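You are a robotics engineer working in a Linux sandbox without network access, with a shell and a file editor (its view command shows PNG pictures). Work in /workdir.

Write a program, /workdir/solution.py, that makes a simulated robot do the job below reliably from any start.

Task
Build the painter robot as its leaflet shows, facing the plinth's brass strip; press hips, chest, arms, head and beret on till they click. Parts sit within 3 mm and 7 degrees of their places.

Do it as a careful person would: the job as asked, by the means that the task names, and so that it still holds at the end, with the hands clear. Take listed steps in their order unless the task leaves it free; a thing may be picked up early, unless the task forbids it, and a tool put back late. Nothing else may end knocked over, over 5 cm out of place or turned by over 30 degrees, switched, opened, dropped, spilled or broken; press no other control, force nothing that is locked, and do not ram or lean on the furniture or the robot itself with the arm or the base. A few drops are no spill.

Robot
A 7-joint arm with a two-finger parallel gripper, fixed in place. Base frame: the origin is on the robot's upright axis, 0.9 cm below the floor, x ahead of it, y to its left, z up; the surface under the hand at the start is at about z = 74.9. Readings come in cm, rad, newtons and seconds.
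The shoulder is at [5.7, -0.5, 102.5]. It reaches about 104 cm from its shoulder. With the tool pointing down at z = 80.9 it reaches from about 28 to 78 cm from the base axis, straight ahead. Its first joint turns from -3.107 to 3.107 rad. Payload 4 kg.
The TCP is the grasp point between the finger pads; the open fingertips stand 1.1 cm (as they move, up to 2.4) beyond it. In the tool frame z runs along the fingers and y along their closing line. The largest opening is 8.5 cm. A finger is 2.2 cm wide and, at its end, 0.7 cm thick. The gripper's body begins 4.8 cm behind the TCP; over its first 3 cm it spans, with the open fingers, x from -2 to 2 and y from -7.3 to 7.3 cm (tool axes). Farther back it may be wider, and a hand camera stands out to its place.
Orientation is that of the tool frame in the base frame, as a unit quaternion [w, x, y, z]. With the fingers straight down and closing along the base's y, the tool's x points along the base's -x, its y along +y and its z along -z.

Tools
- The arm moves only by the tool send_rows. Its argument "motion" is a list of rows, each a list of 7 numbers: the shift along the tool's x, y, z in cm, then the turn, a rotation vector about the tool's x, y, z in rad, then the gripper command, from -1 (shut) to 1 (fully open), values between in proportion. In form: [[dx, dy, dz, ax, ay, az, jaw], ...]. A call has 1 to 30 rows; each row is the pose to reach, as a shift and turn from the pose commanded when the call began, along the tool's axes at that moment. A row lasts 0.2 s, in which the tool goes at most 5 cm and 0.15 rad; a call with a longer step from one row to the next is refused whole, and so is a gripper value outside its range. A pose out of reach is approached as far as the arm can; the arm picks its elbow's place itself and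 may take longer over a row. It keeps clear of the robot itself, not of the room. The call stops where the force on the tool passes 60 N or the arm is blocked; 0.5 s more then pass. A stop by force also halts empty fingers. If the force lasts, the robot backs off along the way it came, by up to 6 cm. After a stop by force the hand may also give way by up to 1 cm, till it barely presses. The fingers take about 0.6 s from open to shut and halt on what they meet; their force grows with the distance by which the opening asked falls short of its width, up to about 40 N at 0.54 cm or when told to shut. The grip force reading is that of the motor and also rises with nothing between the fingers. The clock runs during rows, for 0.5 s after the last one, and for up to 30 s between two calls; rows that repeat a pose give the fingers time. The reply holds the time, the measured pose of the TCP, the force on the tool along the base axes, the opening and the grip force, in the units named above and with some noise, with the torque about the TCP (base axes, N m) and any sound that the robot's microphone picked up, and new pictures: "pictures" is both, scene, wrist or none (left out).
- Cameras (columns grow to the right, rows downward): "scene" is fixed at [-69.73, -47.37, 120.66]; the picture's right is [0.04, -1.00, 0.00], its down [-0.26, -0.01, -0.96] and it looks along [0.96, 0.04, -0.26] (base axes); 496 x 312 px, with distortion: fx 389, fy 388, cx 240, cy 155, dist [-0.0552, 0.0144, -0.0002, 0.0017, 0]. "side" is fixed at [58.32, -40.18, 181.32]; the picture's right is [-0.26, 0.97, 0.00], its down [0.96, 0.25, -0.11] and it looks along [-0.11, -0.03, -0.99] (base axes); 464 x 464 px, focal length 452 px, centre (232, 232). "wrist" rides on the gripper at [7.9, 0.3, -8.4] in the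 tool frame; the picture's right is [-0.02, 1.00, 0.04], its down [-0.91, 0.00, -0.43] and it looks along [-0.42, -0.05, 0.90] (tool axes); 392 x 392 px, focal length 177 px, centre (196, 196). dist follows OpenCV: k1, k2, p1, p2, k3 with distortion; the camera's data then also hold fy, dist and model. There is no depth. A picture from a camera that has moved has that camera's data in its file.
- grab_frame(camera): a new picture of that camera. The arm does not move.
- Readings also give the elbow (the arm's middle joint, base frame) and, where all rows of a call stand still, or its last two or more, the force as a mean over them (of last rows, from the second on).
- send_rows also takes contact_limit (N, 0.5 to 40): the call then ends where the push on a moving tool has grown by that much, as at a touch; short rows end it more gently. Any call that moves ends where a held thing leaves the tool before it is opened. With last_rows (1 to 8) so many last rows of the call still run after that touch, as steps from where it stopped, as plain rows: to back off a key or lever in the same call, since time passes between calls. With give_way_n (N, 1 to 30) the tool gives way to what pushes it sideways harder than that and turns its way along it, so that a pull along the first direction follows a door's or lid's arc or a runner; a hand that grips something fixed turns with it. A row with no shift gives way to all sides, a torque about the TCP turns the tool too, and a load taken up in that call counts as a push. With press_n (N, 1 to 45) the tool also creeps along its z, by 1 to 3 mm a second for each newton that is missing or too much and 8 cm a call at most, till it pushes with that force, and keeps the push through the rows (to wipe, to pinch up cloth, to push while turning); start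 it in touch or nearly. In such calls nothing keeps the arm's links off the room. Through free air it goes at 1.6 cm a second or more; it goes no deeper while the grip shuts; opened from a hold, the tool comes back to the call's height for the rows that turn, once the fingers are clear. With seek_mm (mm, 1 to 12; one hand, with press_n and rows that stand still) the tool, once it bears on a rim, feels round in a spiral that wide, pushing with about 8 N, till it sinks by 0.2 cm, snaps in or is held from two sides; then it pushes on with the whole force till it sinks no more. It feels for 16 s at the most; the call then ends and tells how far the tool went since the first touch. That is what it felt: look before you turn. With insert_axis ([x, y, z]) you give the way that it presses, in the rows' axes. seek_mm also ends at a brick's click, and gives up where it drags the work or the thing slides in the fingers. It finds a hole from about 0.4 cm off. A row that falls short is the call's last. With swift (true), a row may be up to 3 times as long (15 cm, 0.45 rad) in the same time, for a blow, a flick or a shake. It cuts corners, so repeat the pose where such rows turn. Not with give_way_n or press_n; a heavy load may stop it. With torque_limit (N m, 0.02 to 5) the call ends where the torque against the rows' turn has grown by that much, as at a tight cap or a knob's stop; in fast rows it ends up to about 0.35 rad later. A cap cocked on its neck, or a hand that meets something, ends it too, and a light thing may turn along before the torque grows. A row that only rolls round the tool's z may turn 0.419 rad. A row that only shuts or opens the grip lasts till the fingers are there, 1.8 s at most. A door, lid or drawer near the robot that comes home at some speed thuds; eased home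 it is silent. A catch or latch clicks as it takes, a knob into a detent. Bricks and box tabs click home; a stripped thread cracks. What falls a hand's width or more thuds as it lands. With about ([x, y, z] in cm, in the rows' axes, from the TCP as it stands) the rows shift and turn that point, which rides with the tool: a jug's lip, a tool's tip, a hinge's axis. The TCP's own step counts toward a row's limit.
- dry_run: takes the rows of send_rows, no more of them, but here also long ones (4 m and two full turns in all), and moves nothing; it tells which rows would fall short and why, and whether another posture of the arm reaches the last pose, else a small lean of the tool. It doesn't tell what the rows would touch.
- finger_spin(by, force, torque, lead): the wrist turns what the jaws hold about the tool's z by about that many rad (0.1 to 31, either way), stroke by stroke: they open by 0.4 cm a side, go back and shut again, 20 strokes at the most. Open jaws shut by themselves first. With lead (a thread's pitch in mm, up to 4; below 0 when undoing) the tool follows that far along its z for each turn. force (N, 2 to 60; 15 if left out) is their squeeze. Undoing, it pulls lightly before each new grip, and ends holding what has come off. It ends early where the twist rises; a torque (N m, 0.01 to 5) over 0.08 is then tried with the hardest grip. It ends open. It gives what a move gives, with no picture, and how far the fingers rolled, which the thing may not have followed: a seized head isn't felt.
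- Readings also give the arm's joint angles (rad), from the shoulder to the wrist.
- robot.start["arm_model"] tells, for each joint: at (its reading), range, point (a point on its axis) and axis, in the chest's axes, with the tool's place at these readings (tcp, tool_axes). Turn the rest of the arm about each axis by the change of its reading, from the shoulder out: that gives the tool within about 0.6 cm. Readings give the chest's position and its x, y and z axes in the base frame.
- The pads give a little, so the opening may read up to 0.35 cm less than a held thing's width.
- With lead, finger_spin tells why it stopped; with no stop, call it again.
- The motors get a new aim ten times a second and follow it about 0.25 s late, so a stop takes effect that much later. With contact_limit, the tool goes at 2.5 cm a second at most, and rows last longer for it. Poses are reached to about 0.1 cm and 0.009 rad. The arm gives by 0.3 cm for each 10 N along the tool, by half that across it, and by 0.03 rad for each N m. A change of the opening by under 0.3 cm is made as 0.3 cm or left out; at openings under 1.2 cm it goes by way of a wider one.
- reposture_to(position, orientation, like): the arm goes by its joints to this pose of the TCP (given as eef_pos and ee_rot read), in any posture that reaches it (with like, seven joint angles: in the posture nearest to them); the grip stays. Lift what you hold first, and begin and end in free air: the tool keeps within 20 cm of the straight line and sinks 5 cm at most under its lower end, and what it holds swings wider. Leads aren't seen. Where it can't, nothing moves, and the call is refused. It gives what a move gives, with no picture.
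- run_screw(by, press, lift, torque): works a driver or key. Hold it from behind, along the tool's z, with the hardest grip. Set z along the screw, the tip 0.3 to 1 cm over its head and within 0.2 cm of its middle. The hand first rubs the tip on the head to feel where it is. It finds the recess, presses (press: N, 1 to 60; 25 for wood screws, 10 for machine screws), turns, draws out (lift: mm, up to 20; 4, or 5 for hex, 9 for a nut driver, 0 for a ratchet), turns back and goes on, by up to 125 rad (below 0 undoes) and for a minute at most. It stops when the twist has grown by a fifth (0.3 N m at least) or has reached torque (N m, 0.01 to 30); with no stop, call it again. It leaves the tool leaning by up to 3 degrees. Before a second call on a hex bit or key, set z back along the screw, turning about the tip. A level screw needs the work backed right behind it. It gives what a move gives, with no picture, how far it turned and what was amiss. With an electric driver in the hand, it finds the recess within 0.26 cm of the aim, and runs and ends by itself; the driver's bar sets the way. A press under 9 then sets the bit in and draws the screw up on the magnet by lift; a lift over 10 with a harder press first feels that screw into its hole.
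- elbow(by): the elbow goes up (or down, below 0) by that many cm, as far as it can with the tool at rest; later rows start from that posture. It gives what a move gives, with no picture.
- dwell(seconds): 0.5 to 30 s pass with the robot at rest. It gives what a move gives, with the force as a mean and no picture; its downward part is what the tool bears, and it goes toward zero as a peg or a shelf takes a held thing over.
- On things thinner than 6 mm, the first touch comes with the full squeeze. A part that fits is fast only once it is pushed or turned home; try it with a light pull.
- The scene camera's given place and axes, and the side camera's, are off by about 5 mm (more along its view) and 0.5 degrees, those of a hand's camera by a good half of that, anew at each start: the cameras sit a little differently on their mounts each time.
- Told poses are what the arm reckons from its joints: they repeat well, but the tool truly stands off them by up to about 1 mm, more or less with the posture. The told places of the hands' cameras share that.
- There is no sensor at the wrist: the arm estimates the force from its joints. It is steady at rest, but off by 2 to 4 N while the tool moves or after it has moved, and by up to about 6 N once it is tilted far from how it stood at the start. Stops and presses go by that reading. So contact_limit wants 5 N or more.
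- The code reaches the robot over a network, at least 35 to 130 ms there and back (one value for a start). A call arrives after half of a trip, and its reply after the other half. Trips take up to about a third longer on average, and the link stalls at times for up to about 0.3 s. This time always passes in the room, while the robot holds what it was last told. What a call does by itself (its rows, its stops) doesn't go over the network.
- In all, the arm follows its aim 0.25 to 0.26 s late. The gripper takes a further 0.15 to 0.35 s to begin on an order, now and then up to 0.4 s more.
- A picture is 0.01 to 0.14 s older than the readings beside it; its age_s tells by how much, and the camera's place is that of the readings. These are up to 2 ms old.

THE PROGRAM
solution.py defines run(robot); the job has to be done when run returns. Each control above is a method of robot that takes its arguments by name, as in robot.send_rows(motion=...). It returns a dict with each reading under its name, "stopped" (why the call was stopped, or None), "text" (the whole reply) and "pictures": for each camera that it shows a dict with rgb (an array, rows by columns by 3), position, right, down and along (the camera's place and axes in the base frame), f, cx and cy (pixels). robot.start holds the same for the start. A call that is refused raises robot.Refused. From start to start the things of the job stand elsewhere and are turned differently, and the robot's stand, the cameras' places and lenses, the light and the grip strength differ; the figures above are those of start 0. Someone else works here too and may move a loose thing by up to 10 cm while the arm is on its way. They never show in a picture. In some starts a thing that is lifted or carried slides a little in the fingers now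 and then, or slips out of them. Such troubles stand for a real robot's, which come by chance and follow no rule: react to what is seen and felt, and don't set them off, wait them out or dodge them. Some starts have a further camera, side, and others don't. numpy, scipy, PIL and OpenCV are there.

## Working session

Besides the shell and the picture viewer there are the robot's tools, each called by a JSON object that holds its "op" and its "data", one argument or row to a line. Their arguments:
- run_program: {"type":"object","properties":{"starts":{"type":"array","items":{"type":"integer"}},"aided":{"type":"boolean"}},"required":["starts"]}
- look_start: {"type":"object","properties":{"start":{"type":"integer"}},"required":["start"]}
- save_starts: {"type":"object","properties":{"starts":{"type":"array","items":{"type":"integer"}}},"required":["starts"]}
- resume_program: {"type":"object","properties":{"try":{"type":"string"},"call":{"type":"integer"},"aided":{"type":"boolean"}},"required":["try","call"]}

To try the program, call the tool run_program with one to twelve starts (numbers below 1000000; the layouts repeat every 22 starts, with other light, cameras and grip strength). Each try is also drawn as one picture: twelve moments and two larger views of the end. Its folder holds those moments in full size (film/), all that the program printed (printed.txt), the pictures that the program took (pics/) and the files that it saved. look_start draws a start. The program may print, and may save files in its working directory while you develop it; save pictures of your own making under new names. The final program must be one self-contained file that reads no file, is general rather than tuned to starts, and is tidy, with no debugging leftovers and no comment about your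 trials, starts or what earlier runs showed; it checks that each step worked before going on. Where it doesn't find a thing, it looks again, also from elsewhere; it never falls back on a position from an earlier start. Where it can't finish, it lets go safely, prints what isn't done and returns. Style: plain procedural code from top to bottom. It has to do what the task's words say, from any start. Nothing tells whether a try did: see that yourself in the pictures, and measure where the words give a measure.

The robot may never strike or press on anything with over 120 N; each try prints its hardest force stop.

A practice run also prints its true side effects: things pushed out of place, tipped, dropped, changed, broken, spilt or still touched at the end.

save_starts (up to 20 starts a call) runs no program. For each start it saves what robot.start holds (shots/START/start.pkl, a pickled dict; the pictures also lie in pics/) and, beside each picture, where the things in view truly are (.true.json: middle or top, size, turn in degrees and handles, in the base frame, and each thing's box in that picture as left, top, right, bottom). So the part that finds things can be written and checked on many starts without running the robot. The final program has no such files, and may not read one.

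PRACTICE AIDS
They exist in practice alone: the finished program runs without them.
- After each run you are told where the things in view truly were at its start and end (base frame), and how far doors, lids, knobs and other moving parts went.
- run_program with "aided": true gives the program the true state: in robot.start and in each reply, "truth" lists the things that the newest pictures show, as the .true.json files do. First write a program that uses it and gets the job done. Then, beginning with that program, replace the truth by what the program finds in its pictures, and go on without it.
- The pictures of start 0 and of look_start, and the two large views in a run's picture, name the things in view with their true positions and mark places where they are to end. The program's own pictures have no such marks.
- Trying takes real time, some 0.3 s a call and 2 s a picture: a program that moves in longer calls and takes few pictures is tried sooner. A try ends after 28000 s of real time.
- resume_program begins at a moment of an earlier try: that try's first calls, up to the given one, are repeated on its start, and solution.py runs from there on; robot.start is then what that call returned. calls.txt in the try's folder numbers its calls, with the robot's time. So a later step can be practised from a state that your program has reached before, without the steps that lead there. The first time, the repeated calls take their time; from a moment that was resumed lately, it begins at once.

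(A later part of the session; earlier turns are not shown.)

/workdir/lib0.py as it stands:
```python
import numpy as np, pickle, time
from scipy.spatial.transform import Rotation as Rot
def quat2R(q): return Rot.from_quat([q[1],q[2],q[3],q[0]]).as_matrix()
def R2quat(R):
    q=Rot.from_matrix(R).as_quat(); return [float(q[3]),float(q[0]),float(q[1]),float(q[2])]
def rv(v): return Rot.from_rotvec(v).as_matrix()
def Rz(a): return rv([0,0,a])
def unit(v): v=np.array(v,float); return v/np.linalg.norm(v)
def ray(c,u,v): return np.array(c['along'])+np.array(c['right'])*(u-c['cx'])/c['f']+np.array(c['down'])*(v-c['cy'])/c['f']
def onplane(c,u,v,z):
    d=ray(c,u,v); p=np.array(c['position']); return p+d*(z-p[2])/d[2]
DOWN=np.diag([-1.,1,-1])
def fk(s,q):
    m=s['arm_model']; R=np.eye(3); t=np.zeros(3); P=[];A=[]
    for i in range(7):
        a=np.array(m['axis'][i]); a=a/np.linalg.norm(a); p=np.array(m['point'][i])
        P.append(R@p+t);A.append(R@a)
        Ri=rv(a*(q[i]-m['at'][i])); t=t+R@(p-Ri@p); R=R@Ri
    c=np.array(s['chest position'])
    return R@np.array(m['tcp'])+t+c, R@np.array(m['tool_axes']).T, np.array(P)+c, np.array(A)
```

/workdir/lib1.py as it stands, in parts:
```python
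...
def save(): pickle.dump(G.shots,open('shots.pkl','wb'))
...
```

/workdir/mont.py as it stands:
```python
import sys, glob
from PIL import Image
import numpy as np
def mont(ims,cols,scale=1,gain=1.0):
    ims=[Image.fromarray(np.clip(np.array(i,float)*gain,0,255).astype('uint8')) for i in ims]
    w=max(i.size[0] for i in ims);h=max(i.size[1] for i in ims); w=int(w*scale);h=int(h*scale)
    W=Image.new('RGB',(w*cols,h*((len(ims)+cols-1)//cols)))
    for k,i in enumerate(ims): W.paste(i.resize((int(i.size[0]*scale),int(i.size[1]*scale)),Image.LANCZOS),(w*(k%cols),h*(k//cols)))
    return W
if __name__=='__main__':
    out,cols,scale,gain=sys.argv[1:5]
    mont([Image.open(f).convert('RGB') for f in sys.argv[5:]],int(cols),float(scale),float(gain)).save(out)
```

{"op": "run_program", "data": {
  "starts": [22,24,27,29,30,32,33,37,42,43],
  "aided": true
}}

```text
start 22: the program ran to its end; ended at 75 s after 64 calls; force stops 0; side effects: none; picture: runs/007_start22/film.png
truly, at the start (base frame, cm): maquette plinth middle [49.5, -40.8, 79.6], turned -29.0 degrees; robot boot middle [63.1, -40.4, 75.5], turned -100.0 degrees; robot leg middle [25.1, -40.6, 76.6], turned 122.0 degrees; robot boot middle [43.6, -69.6, 75.5], turned -78.0 degrees; robot leg middle [32.1, -58.9, 76.6], turned -128.0 degrees; ribbed waist ring middle [40.8, -35.2, 75.1], turned -178.0 degrees; robot collar middle [27.6, -46.1, 74.8], turned 83.0 degrees; tiny paint pot middle [58.3, -14.4, 75.5], turned -105.0 degrees; tiny paintbrush middle [58.5, -22.2, 78.5], turned 137.0 degrees; robot hip block middle [57.8, -33.9, 76.1], turned 36.0 degrees; robot chest middle [76.8, -30.2, 76.4], turned -121.0 degrees; robot arm with a fist middle [52.3, -26.7,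 75.3], turned 107.0 degrees; robot arm with a flat hand middle [24.6, -50.6, 75.3], turned 33.0 degrees; robot head middle [71.6, -11.3, 76.7], turned 129.0 degrees; robot beret middle [34.6, -48.2, 75.4], turned 10.0 degrees; brush stand middle [58.5, -22.2, 75.3], turned 49.0 degrees
truly, at the end (base frame, cm): maquette plinth middle [49.5, -40.8, 79.6], turned -29.0 degrees; robot boot middle [63.1, -40.4, 75.5], turned -100.0 degrees; robot leg middle [25.1, -40.6, 76.6], turned 122.0 degrees; robot boot middle [43.6, -69.6, 75.5], turned -78.0 degrees; robot leg middle [32.1, -58.9, 76.6], turned -128.0 degrees; ribbed waist ring middle [40.8, -35.2, 75.1], turned -178.0 degrees; robot collar middle [27.6, -46.1, 74.8], turned 83.0 degrees; tiny paint pot middle [58.3, -14.4, 75.5], turned -105.0 degrees; tiny paintbrush middle [58.5, -22.2, 78.5], turned 137.0 degrees; robot hip block middle [57.8, -33.9, 76.1], turned 36.0 degrees; robot chest middle [76.8, -30.2, 76.4], turned -121.0 degrees; robot arm with a fist middle [52.3, -26.7, 75.3], turned 107.0 degrees; robot arm with a flat hand middle [24.6, -50.6, 75.3], turned 33.0 degrees; robot head middle [71.6, -11.3, 76.7], turned 129.0 degrees; robot beret middle [34.6, -48.2, 75.4], turned 10.0 degrees; brush stand middle [58.5, -22.2, 75.3], turned 49.0 degrees

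start 24: the program ran to its end; ended at 77 s after 64 calls; force stops 0; side effects: none; picture: runs/007_start24/film.png
truly, at the start (base frame, cm): maquette plinth middle [58.7, -26.2, 79.6], turned -141.0 degrees; robot boot middle [46.9, -16.2, 75.6], turned 1.0 degrees; robot leg middle [37.4, -17.3, 76.7], turned 83.0 degrees; robot boot middle [54.7, -12.6, 75.6], turned -166.0 degrees; robot leg middle [46.1, -8.3, 76.7], turned -100.0 degrees; ribbed waist ring middle [70.4, 9.5, 75.2], turned 70.0 degrees; robot collar middle [40.2, -30.5, 74.9], turned -92.0 degrees; tiny paint pot middle [31.3, -45.9, 75.6], turned -52.0 degrees; tiny paintbrush middle [66.7, -2.7, 78.2], turned 15.0 degrees; robot hip block middle [74.0, -8.3, 76.2], turned -44.0 degrees; robot chest middle [55.1, -2.8, 76.5], turned 180.0 degrees; robot arm with a fist middle [37.1, -37.8, 75.4], turned 53.0 degrees; robot arm with a flat hand middle [39.3, -52.2, 75.4], turned 44.0 degrees; robot head middle [26.8, -35.5, 76.8], turned -33.0 degrees; robot beret middle [49.2, -48.1, 75.5], turned -88.0 degrees; brush stand middle [66.1, 0.1, 75.4], turned 66.0 degrees
truly, at the end (base frame, cm): maquette plinth middle [58.7, -26.2, 79.6], turned -141.0 degrees; robot boot middle [46.9, -16.2, 75.6], turned 1.0 degrees; robot leg middle [37.4, -17.3, 76.7], turned 83.0 degrees; robot boot middle [54.7, -12.6, 75.6], turned -166.0 degrees; robot leg middle [46.1, -8.3, 76.7], turned -100.0 degrees; ribbed waist ring middle [70.4, 9.5, 75.2], turned 70.0 degrees; robot collar middle [40.2, -30.5, 74.9], turned -92.0 degrees; tiny paint pot middle [31.3, -45.9, 75.6], turned -52.0 degrees; tiny paintbrush middle [66.7, -2.7, 78.2], turned 15.0 degrees; robot hip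 block middle [74.0, -8.3, 76.2], turned -44.0 degrees; robot chest middle [55.1, -2.8, 76.5], turned 180.0 degrees; robot arm with a fist middle [37.1, -37.8, 75.4], turned 53.0 degrees; robot arm with a flat hand middle [39.3, -52.2, 75.4], turned 44.0 degrees; robot head middle [26.8, -35.5, 76.8], turned -33.0 degrees; robot beret middle [49.2, -48.1, 75.5], turned -88.0 degrees; leaflet middle [80.6, -44.4, 87.7], turned -121.0 degrees

start 27: the program ran to its end; ended at 76 s after 64 calls; force stops 0; side effects: none; picture: runs/007_start27/film.png
truly, at the start (base frame, cm): maquette plinth middle [22.8, -43.5, 78.8], turned -7.0 degrees; robot boot middle [24.3, -59.8, 74.8], turned -105.0 degrees; robot leg middle [-0.4, -59.0, 75.9], turned -142.0 degrees; robot boot middle [42.2, -63.3, 74.8], turned -126.0 degrees; robot leg middle [13.2, -47.2, 75.9], turned 76.0 degrees; ribbed waist ring middle [23.1, -54.3, 74.4], turned 65.0 degrees; robot collar middle [57.5, -54.1, 74.1], turned 148.0 degrees; tiny paint pot middle [9.5, -56.2, 74.8], turned -86.0 degrees; tiny paintbrush middle [44.5, -45.8, 77.8], turned 125.0 degrees; robot hip block middle [57.2, -29.7, 75.4], turned -173.0 degrees; robot chest middle [41.2, -35.1, 75.7], turned 31.0 degrees; robot arm with a fist middle [3.2, -35.7, 74.6], turned 128.0 degrees; robot arm with a flat hand middle [2.2, -44.5, 74.6], turned -45.0 degrees; robot head middle [-7.4, -51.0, 76.0], turned 141.0 degrees; robot beret middle [13.8, -35.0, 74.7], turned -180.0 degrees; brush stand middle [44.5, -45.8, 74.6], turned 38.0 degrees
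truly, at the end (base frame, cm): maquette plinth middle [22.8, -43.5, 78.8], turned -7.0 degrees; robot boot middle [24.3, -59.8, 74.8], turned -105.0 degrees; robot leg middle [-0.4, -59.0, 75.9], turned -142.0 degrees; robot boot middle [42.2, -63.3, 74.8], turned -126.0 degrees; robot leg middle [13.2, -47.2, 75.9], turned 76.0 degrees; ribbed waist ring middle [23.1, -54.3, 74.4], turned 65.0 degrees; robot collar middle [57.5, -54.1, 74.1], turned 148.0 degrees; tiny paint pot middle [9.5, -56.2, 74.8], turned -86.0 degrees; tiny paintbrush middle [44.5, -45.8, 77.8], turned 125.0 degrees; robot hip block middle [57.2, -29.7, 75.4], turned -173.0 degrees; robot chest middle [41.2, -35.1, 75.7], turned 31.0 degrees; robot arm with a fist middle [3.2, -35.7, 74.6], turned 128.0 degrees; robot arm with a flat hand middle [2.2, -44.5, 74.6], turned -45.0 degrees; robot head middle [-7.4, -51.0, 76.0], turned 141.0 degrees; robot beret middle [13.8, -35.0, 74.7], turned -180.0 degrees; brush stand middle [44.5, -45.8, 74.6], turned 38.0 degrees

start 29: the program ran to its end; ended at 70 s after 64 calls; force stops 0; side effects: none; picture: runs/007_start29/film.png
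truly, at the start (base frame, cm): maquette plinth middle [34.5, -58.4, 79.5], turned -19.0 degrees; robot boot middle [36.3, -39.0, 75.4], turned 37.0 degrees; robot leg middle [9.2, -56.5, 76.5], turned 84.0 degrees; robot boot middle [14.7, -37.1, 75.4], turned -111.0 degrees; robot leg middle [27.0, -34.3, 76.5], turned -110.0 degrees; ribbed waist ring middle [7.8, -42.6, 75.0], turned 62.0 degrees; robot collar middle [16.9, -55.0, 74.7], turned 31.0 degrees; tiny paint pot middle [43.7, -33.1, 75.4], turned 77.0 degrees; tiny paintbrush middle [56.3, -34.6, 78.0], turned 65.0 degrees; robot hip block middle [-0.4, -51.6, 76.0], turned -42.0 degrees; robot chest middle [17.2, -46.9, 76.3], turned -69.0 degrees; robot arm with a fist middle [56.0, -61.6, 75.2], turned 80.0 degrees; robot arm with a flat hand middle [47.0, -55.6, 75.2], turned -34.0 degrees; robot head middle [1.8, -45.0, 76.6], turned 142.0 degrees; robot beret middle [50.3, -42.8, 75.3], turned -105.0 degrees; brush stand middle [54.1, -36.0, 75.2], turned 32.0 degrees
truly, at the end (base frame, cm): maquette plinth middle [34.5, -58.4, 79.5], turned -19.0 degrees; robot boot middle [36.3, -39.0, 75.4], turned 37.0 degrees; robot leg middle [9.2, -56.5, 76.5], turned 84.0 degrees; robot boot middle [14.7, -37.1, 75.4], turned -111.0 degrees; robot leg middle [27.0, -34.3, 76.5], turned -110.0 degrees; ribbed waist ring middle [7.8, -42.6, 75.0], turned 62.0 degrees; robot collar middle [16.9, -55.0, 74.7], turned 31.0 degrees; tiny paint pot middle [43.7, -33.1, 75.4], turned 77.0 degrees; tiny paintbrush middle [56.3, -34.6, 78.0], turned 65.0 degrees; robot hip block middle [-0.4, -51.6, 76.0], turned -42.0 degrees; robot chest middle [17.2, -46.9, 76.3], turned -69.0 degrees; robot arm with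 a fist middle [56.0, -61.6, 75.2], turned 80.0 degrees; robot arm with a flat hand middle [47.0, -55.6, 75.2], turned -34.0 degrees; robot head middle [1.8, -45.0, 76.6], turned 142.0 degrees; robot beret middle [50.3, -42.8, 75.3], turned -105.0 degrees; leaflet middle [33.1, -82.2, 87.5], turned -161.0 degrees

start 30: the program ran to its end; ended at 70 s after 64 calls; force stops 0; side effects: none; picture: runs/007_start30/film.png
truly, at the start (base frame, cm): maquette plinth middle [51.8, -18.6, 78.8], turned -137.0 degrees; robot boot middle [79.8, -12.7, 74.8], turned -61.0 degrees; robot leg middle [32.8, -31.7, 75.9], turned -39.0 degrees; robot boot middle [51.8, -2.3, 74.8], turned -141.0 degrees; robot leg middle [24.5, -25.2, 75.9], turned -102.0 degrees; ribbed waist ring middle [47.9, -56.5, 74.4], turned -71.0 degrees; robot collar middle [38.3, -53.2, 74.1], turned -1.0 degrees; tiny paint pot middle [25.4, -33.4, 74.8], turned 139.0 degrees; tiny paintbrush middle [62.6, 2.3, 77.8], turned 135.0 degrees; robot hip block middle [39.2, -23.0, 75.4], turned -32.0 degrees; robot chest middle [64.7, -13.1, 75.7], turned 22.0 degrees; robot arm with a fist middle [53.7, -33.2, 74.6], turned 144.0 degrees; robot arm with a flat hand middle [43.0, -36.7, 74.6], turned 164.0 degrees; robot head middle [42.8, -8.5, 76.0], turned -17.0 degrees; robot beret middle [60.3, -5.4, 74.7], turned 55.0 degrees; bronze urn middle [25.0, -64.5, 77.5], turned 79.0 degrees
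truly, at the end (base frame, cm): maquette plinth middle [51.8, -18.6, 78.8], turned -137.0 degrees; robot boot middle [79.8, -12.7, 74.8], turned -61.0 degrees; robot leg middle [32.8, -31.7, 75.9], turned -39.0 degrees; robot boot middle [51.8, -2.3, 74.8], turned -141.0 degrees; robot leg middle [24.5, -25.2, 75.9], turned -102.0 degrees; ribbed waist ring middle [47.9, -56.5, 74.4], turned -71.0 degrees; robot collar middle [38.3, -53.2, 74.1], turned -1.0 degrees; tiny paint pot middle [25.4, -33.4, 74.8], turned 139.0 degrees; tiny paintbrush middle [62.6, 2.3, 77.8], turned 135.0 degrees; robot hip block middle [39.2, -23.0, 75.4], turned -32.0 degrees; robot chest middle [64.7, -13.1, 75.7], turned 22.0 degrees; robot arm with a fist middle [53.7, -33.2, 74.6], turned 144.0 degrees; robot arm with a flat hand middle [43.0, -36.7, 74.6], turned 164.0 degrees; robot head middle [42.8, -8.5, 76.0], turned -17.0 degrees; robot beret middle [60.3, -5.4, 74.7], turned 55.0 degrees; brush stand middle [62.6, 2.3, 74.6], turned 28.0 degrees

start 32: the program ran to its end; ended at 72 s after 64 calls; force stops 0; side effects: none; picture: runs/007_start32/film.png
truly, at the start (base frame, cm): maquette plinth middle [28.8, -60.6, 78.8], turned -1.0 degrees; robot boot middle [44.5, -61.8, 74.8], turned -49.0 degrees; robot leg middle [40.9, -39.9, 75.9], turned 103.0 degrees; robot boot middle [28.4, -40.4, 74.8], turned 111.0 degrees; robot leg middle [6.5, -58.6, 75.9], turned 70.0 degrees; ribbed waist ring middle [12.2, -62.6, 74.4], turned -84.0 degrees; robot collar middle [4.4, -76.9, 74.1], turned 54.0 degrees; tiny paint pot middle [12.5, -57.7, 74.8], turned 163.0 degrees; tiny paintbrush middle [9.8, -44.2, 77.4], turned 143.0 degrees; robot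 hip block middle [41.8, -53.5, 75.4], turned 29.0 degrees; robot chest middle [53.6, -64.6, 75.7], turned 93.0 degrees; robot arm with a fist middle [50.2, -40.7, 74.6], turned -75.0 degrees; robot arm with a flat hand middle [17.1, -66.9, 74.6], turned 7.0 degrees; robot head middle [49.6, -46.8, 76.0], turned -159.0 degrees; robot beret middle [19.8, -40.9, 74.7], turned 160.0 degrees; brush stand middle [8.9, -46.6, 74.6], turned 23.0 degrees
truly, at the end (base frame, cm): maquette plinth middle [28.8, -60.6, 78.8], turned -1.0 degrees; robot boot middle [44.5, -61.8, 74.8], turned -49.0 degrees; robot leg middle [40.9, -39.9, 75.9], turned 103.0 degrees; robot boot middle [28.4, -40.4, 74.8], turned 111.0 degrees; robot leg middle [6.5, -58.6, 75.9], turned 70.0 degrees; ribbed waist ring middle [12.2, -62.6, 74.4], turned -84.0 degrees; robot collar middle [4.4, -76.9, 74.1], turned 54.0 degrees; tiny paint pot middle [12.5, -57.7, 74.8], turned 163.0 degrees; tiny paintbrush middle [9.8, -44.2, 77.4], turned 143.0 degrees; robot hip block middle [41.8, -53.5, 75.4], turned 29.0 degrees; robot chest middle [53.6, -64.6, 75.7], turned 93.0 degrees; robot arm with a fist middle [50.2, -40.7, 74.6], turned -75.0 degrees; robot arm with a flat hand middle [17.1, -66.9, 74.6], turned 7.0 degrees; robot head middle [49.6, -46.8, 76.0], turned -159.0 degrees; robot beret middle [19.8, -40.9, 74.7], turned 160.0 degrees; leaflet middle [33.0, -86.1, 86.8], turned -171.0 degrees

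start 33: the program ran to its end; ended at 74 s after 64 calls; force stops 0; side effects: none; picture: runs/007_start33/film.png
truly, at the start (base frame, cm): maquette plinth middle [66.7, -39.4, 79.9], turned -37.0 degrees; robot boot middle [53.2, -21.2, 75.8], turned 1.0 degrees; robot leg middle [44.9, -36.6, 76.9], turned 102.0 degrees; robot boot middle [72.7, -28.1, 75.8], turned -178.0 degrees; robot leg middle [47.0, -17.0, 76.9], turned 38.0 degrees; ribbed waist ring middle [52.3, -55.1, 75.4], turned -131.0 degrees; robot collar middle [49.3, -50.8, 75.1], turned 41.0 degrees; tiny paint pot middle [76.3, -33.8, 75.8], turned 130.0 degrees; tiny paintbrush middle [63.1, -22.1, 78.8], turned -21.0 degrees; robot hip block middle [42.5, -48.7, 76.4], turned -83.0 degrees; robot chest middle [81.4, -21.3, 76.7], turned -153.0 degrees; robot arm with a fist middle [54.4, -33.6, 75.6], turned -54.0 degrees; robot arm with a flat hand middle [32.8, -39.2, 75.6], turned -112.0 degrees; robot head middle [55.8, -9.9, 77.0], turned -143.0 degrees; robot beret middle [45.9, -25.7, 75.7], turned 14.0 degrees; brush stand middle [63.1, -22.1, 75.6], turned 33.0 degrees
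truly, at the end (base frame, cm): maquette plinth middle [66.7, -39.4, 79.9], turned -37.0 degrees; robot boot middle [53.2, -21.2, 75.8], turned 1.0 degrees; robot leg middle [44.9, -36.6, 76.9], turned 102.0 degrees; robot boot middle [72.7, -28.1, 75.8], turned -178.0 degrees; robot leg middle [47.0, -17.0, 76.9], turned 38.0 degrees; ribbed waist ring middle [52.3, -55.1, 75.4], turned -131.0 degrees; robot collar middle [49.3, -50.8, 75.1], turned 41.0 degrees; tiny paint pot middle [76.3, -33.8, 75.8], turned 130.0 degrees; tiny paintbrush middle [63.1, -22.1, 78.8], turned -21.0 degrees; robot hip block middle [42.5, -48.7, 76.4], turned -83.0 degrees; robot chest middle [81.4, -21.3, 76.7], turned -153.0 degrees; robot arm with a fist middle [54.4, -33.6, 75.6], turned -54.0 degrees; robot arm with a flat hand middle [32.8, -39.2, 75.6], turned -112.0 degrees; robot head middle [55.8, -9.9, 77.0], turned -143.0 degrees; robot beret middle [45.9, -25.7, 75.7], turned 14.0 degrees; brush stand middle [63.1, -22.1, 75.6], turned 33.0 degrees

start 37: the program ran to its end; ended at 75 s after 64 calls; force stops 0; side effects: none; picture: runs/007_start37/film.png
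truly, at the start (base frame, cm): maquette plinth middle [54.9, -5.8, 79.5], turned 94.0 degrees; robot boot middle [78.2, -4.9, 75.5], turned -48.0 degrees; robot leg middle [71.9, 8.1, 76.6], turned -95.0 degrees; robot boot middle [69.0, 0.5, 75.5], turned 118.0 degrees; robot leg middle [89.9, 0.8, 76.6], turned 19.0 degrees; ribbed waist ring middle [73.7, 14.2, 75.1], turned -88.0 degrees; robot collar middle [49.1, -28.8, 74.8], turned -43.0 degrees; tiny paint pot middle [48.5, -20.6, 75.5], turned -168.0 degrees; tiny paintbrush middle [63.3, 10.5, 78.5], turned 174.0 degrees; robot hip block middle [41.4, -27.6, 76.1], turned -6.0 degrees; robot chest middle [55.7, -19.3, 76.4], turned 111.0 degrees; robot arm with a fist middle [48.7, -44.8, 75.3], turned -58.0 degrees; robot arm with a flat hand middle [31.2, -39.4, 75.3], turned -109.0 degrees; robot head middle [34.5, -20.1, 76.7], turned 124.0 degrees; robot beret middle [64.0, -16.1, 75.4], turned -47.0 degrees; leaflet middle [81.4, -25.3, 87.6], turned -137.0 degrees
truly, at the end (base frame, cm): maquette plinth middle [54.9, -5.8, 79.5], turned 94.0 degrees; robot boot middle [78.2, -4.9, 75.5], turned -48.0 degrees; robot leg middle [71.9, 8.1, 76.6], turned -95.0 degrees; robot boot middle [69.0, 0.5, 75.5], turned 118.0 degrees; robot leg middle [89.9, 0.8, 76.6], turned 19.0 degrees; ribbed waist ring middle [73.7, 14.2, 75.1], turned -88.0 degrees; robot collar middle [49.1, -28.8, 74.8], turned -43.0 degrees; tiny paint pot middle [48.5, -20.6, 75.5], turned -168.0 degrees; tiny paintbrush middle [63.3, 10.5, 78.5], turned 174.0 degrees; robot hip block middle [41.4, -27.6, 76.1], turned -6.0 degrees; robot chest middle [55.7, -19.3, 76.4], turned 111.0 degrees; robot arm with a fist middle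 [48.7, -44.8, 75.3], turned -58.0 degrees; robot arm with a flat hand middle [31.2, -39.4, 75.3], turned -109.0 degrees; robot head middle [34.5, -20.1, 76.7], turned 124.0 degrees; robot beret middle [64.0, -16.1, 75.4], turned -47.0 degrees; brush stand middle [63.3, 10.5, 75.3], turned 33.0 degrees

start 42: the program ran to its end; ended at 73 s after 64 calls; force stops 0; side effects: none; picture: runs/007_start42/film.png
truly, at the start (base frame, cm): maquette plinth middle [55.1, -22.3, 79.4], turned -27.0 degrees; robot boot middle [46.0, -6.3, 75.3], turned -99.0 degrees; robot leg middle [25.4, -24.3, 76.4], turned -120.0 degrees; robot boot middle [55.2, -12.2, 75.3], turned -55.0 degrees; robot leg middle [35.9, -24.1, 76.4], turned 5.0 degrees; ribbed waist ring middle [33.7, -20.1, 74.9], turned 65.0 degrees; robot collar middle [19.5, -31.9, 74.6], turned -162.0 degrees; tiny paint pot middle [40.2, -52.5, 75.3], turned 167.0 degrees; tiny paintbrush middle [59.2, 4.5, 77.9], turned -96.0 degrees; robot hip block middle [49.7, -40.4, 76.7], turned -52.0 degrees; robot chest middle [68.8, -15.7, 76.2], turned 112.0 degrees; robot arm with a fist middle [42.4, -43.5, 75.1], turned -104.0 degrees; robot arm with a flat hand middle [33.0, -31.1, 75.1], turned 132.0 degrees; robot head middle [64.9, -6.5, 76.5], turned -142.0 degrees; robot beret middle [45.2, -13.9, 75.2], turned 45.0 degrees; leaflet middle [66.9, -47.9, 87.4], turned -134.0 degrees
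truly, at the end (base frame, cm): maquette plinth middle [55.1, -22.3, 79.4], turned -27.0 degrees; robot boot middle [46.0, -6.3, 75.3], turned -99.0 degrees; robot leg middle [25.4, -24.3, 76.4], turned -120.0 degrees; robot boot middle [55.2, -12.2, 75.3], turned -55.0 degrees; robot leg middle [35.9, -24.1, 76.4], turned 5.0 degrees; ribbed waist ring middle [33.7, -20.1, 74.9], turned 65.0 degrees; robot collar middle [19.5, -31.9, 74.6], turned -162.0 degrees; tiny paint pot middle [40.2, -52.5, 75.3], turned 167.0 degrees; tiny paintbrush middle [59.2, 4.5, 77.9], turned -96.0 degrees; robot hip block middle [49.7, -40.4, 76.7], turned -52.0 degrees; robot chest middle [68.8, -15.7, 76.2], turned 112.0 degrees; robot arm with a fist middle [42.4, -43.5, 75.1], turned -104.0 degrees; robot arm with a flat hand middle [33.0, -31.1, 75.1], turned 132.0 degrees; robot head middle [64.9, -6.5, 76.5], turned -142.0 degrees; robot beret middle [45.2, -13.9, 75.2], turned 45.0 degrees; leaflet middle [66.9, -47.9, 87.4], turned -134.0 degrees

start 43: the program ran to its end; ended at 70 s after 64 calls; force stops 0; side effects: none; picture: runs/007_start43/film.png
truly, at the start (base frame, cm): maquette plinth middle [34.5, -55.6, 80.2], turned 177.0 degrees; robot boot middle [33.1, -44.5, 76.2], turned -4.0 degrees; robot leg middle [34.0, -36.9, 77.3], turned -33.0 degrees; robot boot middle [16.3, -55.8, 76.2], turned -46.0 degrees; robot leg middle [45.9, -67.2, 77.3], turned -42.0 degrees; ribbed waist ring middle [9.0, -60.3, 75.8], turned 167.0 degrees; robot collar middle [36.6, -65.1, 75.5], turned 141.0 degrees; tiny paint pot middle [58.1, -43.3, 76.2], turned 157.0 degrees; tiny paintbrush middle [67.3, -40.8, 79.2], turned 100.0 degrees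; robot hip block middle [48.3, -52.1, 76.8], turned -84.0 degrees; robot chest middle [62.5, -67.7, 77.1], turned -65.0 degrees; robot arm with a fist middle [10.7, -47.8, 76.0], turned 147.0 degrees; robot arm with a flat hand middle [12.3, -38.2, 76.0], turned -65.0 degrees; robot head middle [20.9, -63.3, 77.4], turned -143.0 degrees; robot beret middle [27.4, -45.7, 76.1], turned -13.0 degrees; mini lamp middle [-13.3, -67.2, 77.2], turned -162.0 degrees
truly, at the end (base frame, cm): maquette plinth middle [34.5, -55.6, 80.2], turned 177.0 degrees; robot boot middle [33.1, -44.5, 76.2], turned -4.0 degrees; robot leg middle [34.0, -36.9, 77.3], turned -33.0 degrees; robot boot middle [16.3, -55.8, 76.2], turned -46.0 degrees; robot leg middle [45.9, -67.2, 77.3], turned -42.0 degrees; ribbed waist ring middle [9.0, -60.3, 75.8], turned 167.0 degrees; robot collar middle [36.6, -65.1, 75.5], turned 141.0 degrees; tiny paint pot middle [58.1, -43.3, 76.2], turned 157.0 degrees; tiny paintbrush middle [67.3, -40.8, 79.2], turned 100.0 degrees; robot hip block middle [48.3, -52.1, 76.8], turned -84.0 degrees; robot chest middle [62.5, -67.7, 77.1], turned -65.0 degrees; robot arm with a fist middle [10.7, -47.8, 76.0], turned 147.0 degrees; robot arm with a flat hand middle [12.3, -38.2, 76.0], turned -65.0 degrees; robot head middle [20.9, -63.3, 77.4], turned -143.0 degrees; robot beret middle [27.4, -45.7, 76.1], turned -13.0 degrees; leaflet middle [40.4, -84.3, 88.2], turned -177.0 degrees
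```

```bash
cd /workdir; python3 - <<'E'
import sys; sys.path.insert(0,'/workdir')
from lib0 import *
from mont import *
ims=[]
for s in [22, 24, 27, 29, 30, 32, 33, 37, 42, 43]:
    S=pickle.load(open(f'/workdir/runs/007_start{s}/shots.pkl','rb'))
    ims+= [c['rgb'] for c in S if c['tag'] in (('in',4),('out',4))]
    print(s,S[0]['f'],S[0]['rgb'].shape,'dist' in S[0])
mont(ims,5,0.95,1).save('/workdir/pics/a.png')
E
```

```text
22 177.1 (392, 392, 3) False
24 149.4 (392, 392, 3) False
27 166.4 (392, 392, 3) False
29 176.5 (392, 392, 3) False
30 181.8 (392, 392, 3) False
32 179.6 (392, 392, 3) False
33 147.8 (392, 392, 3) False
37 154.4 (392, 392, 3) False
42 165.9 (392, 392, 3) False
43 161.4 (392, 392, 3) False
```

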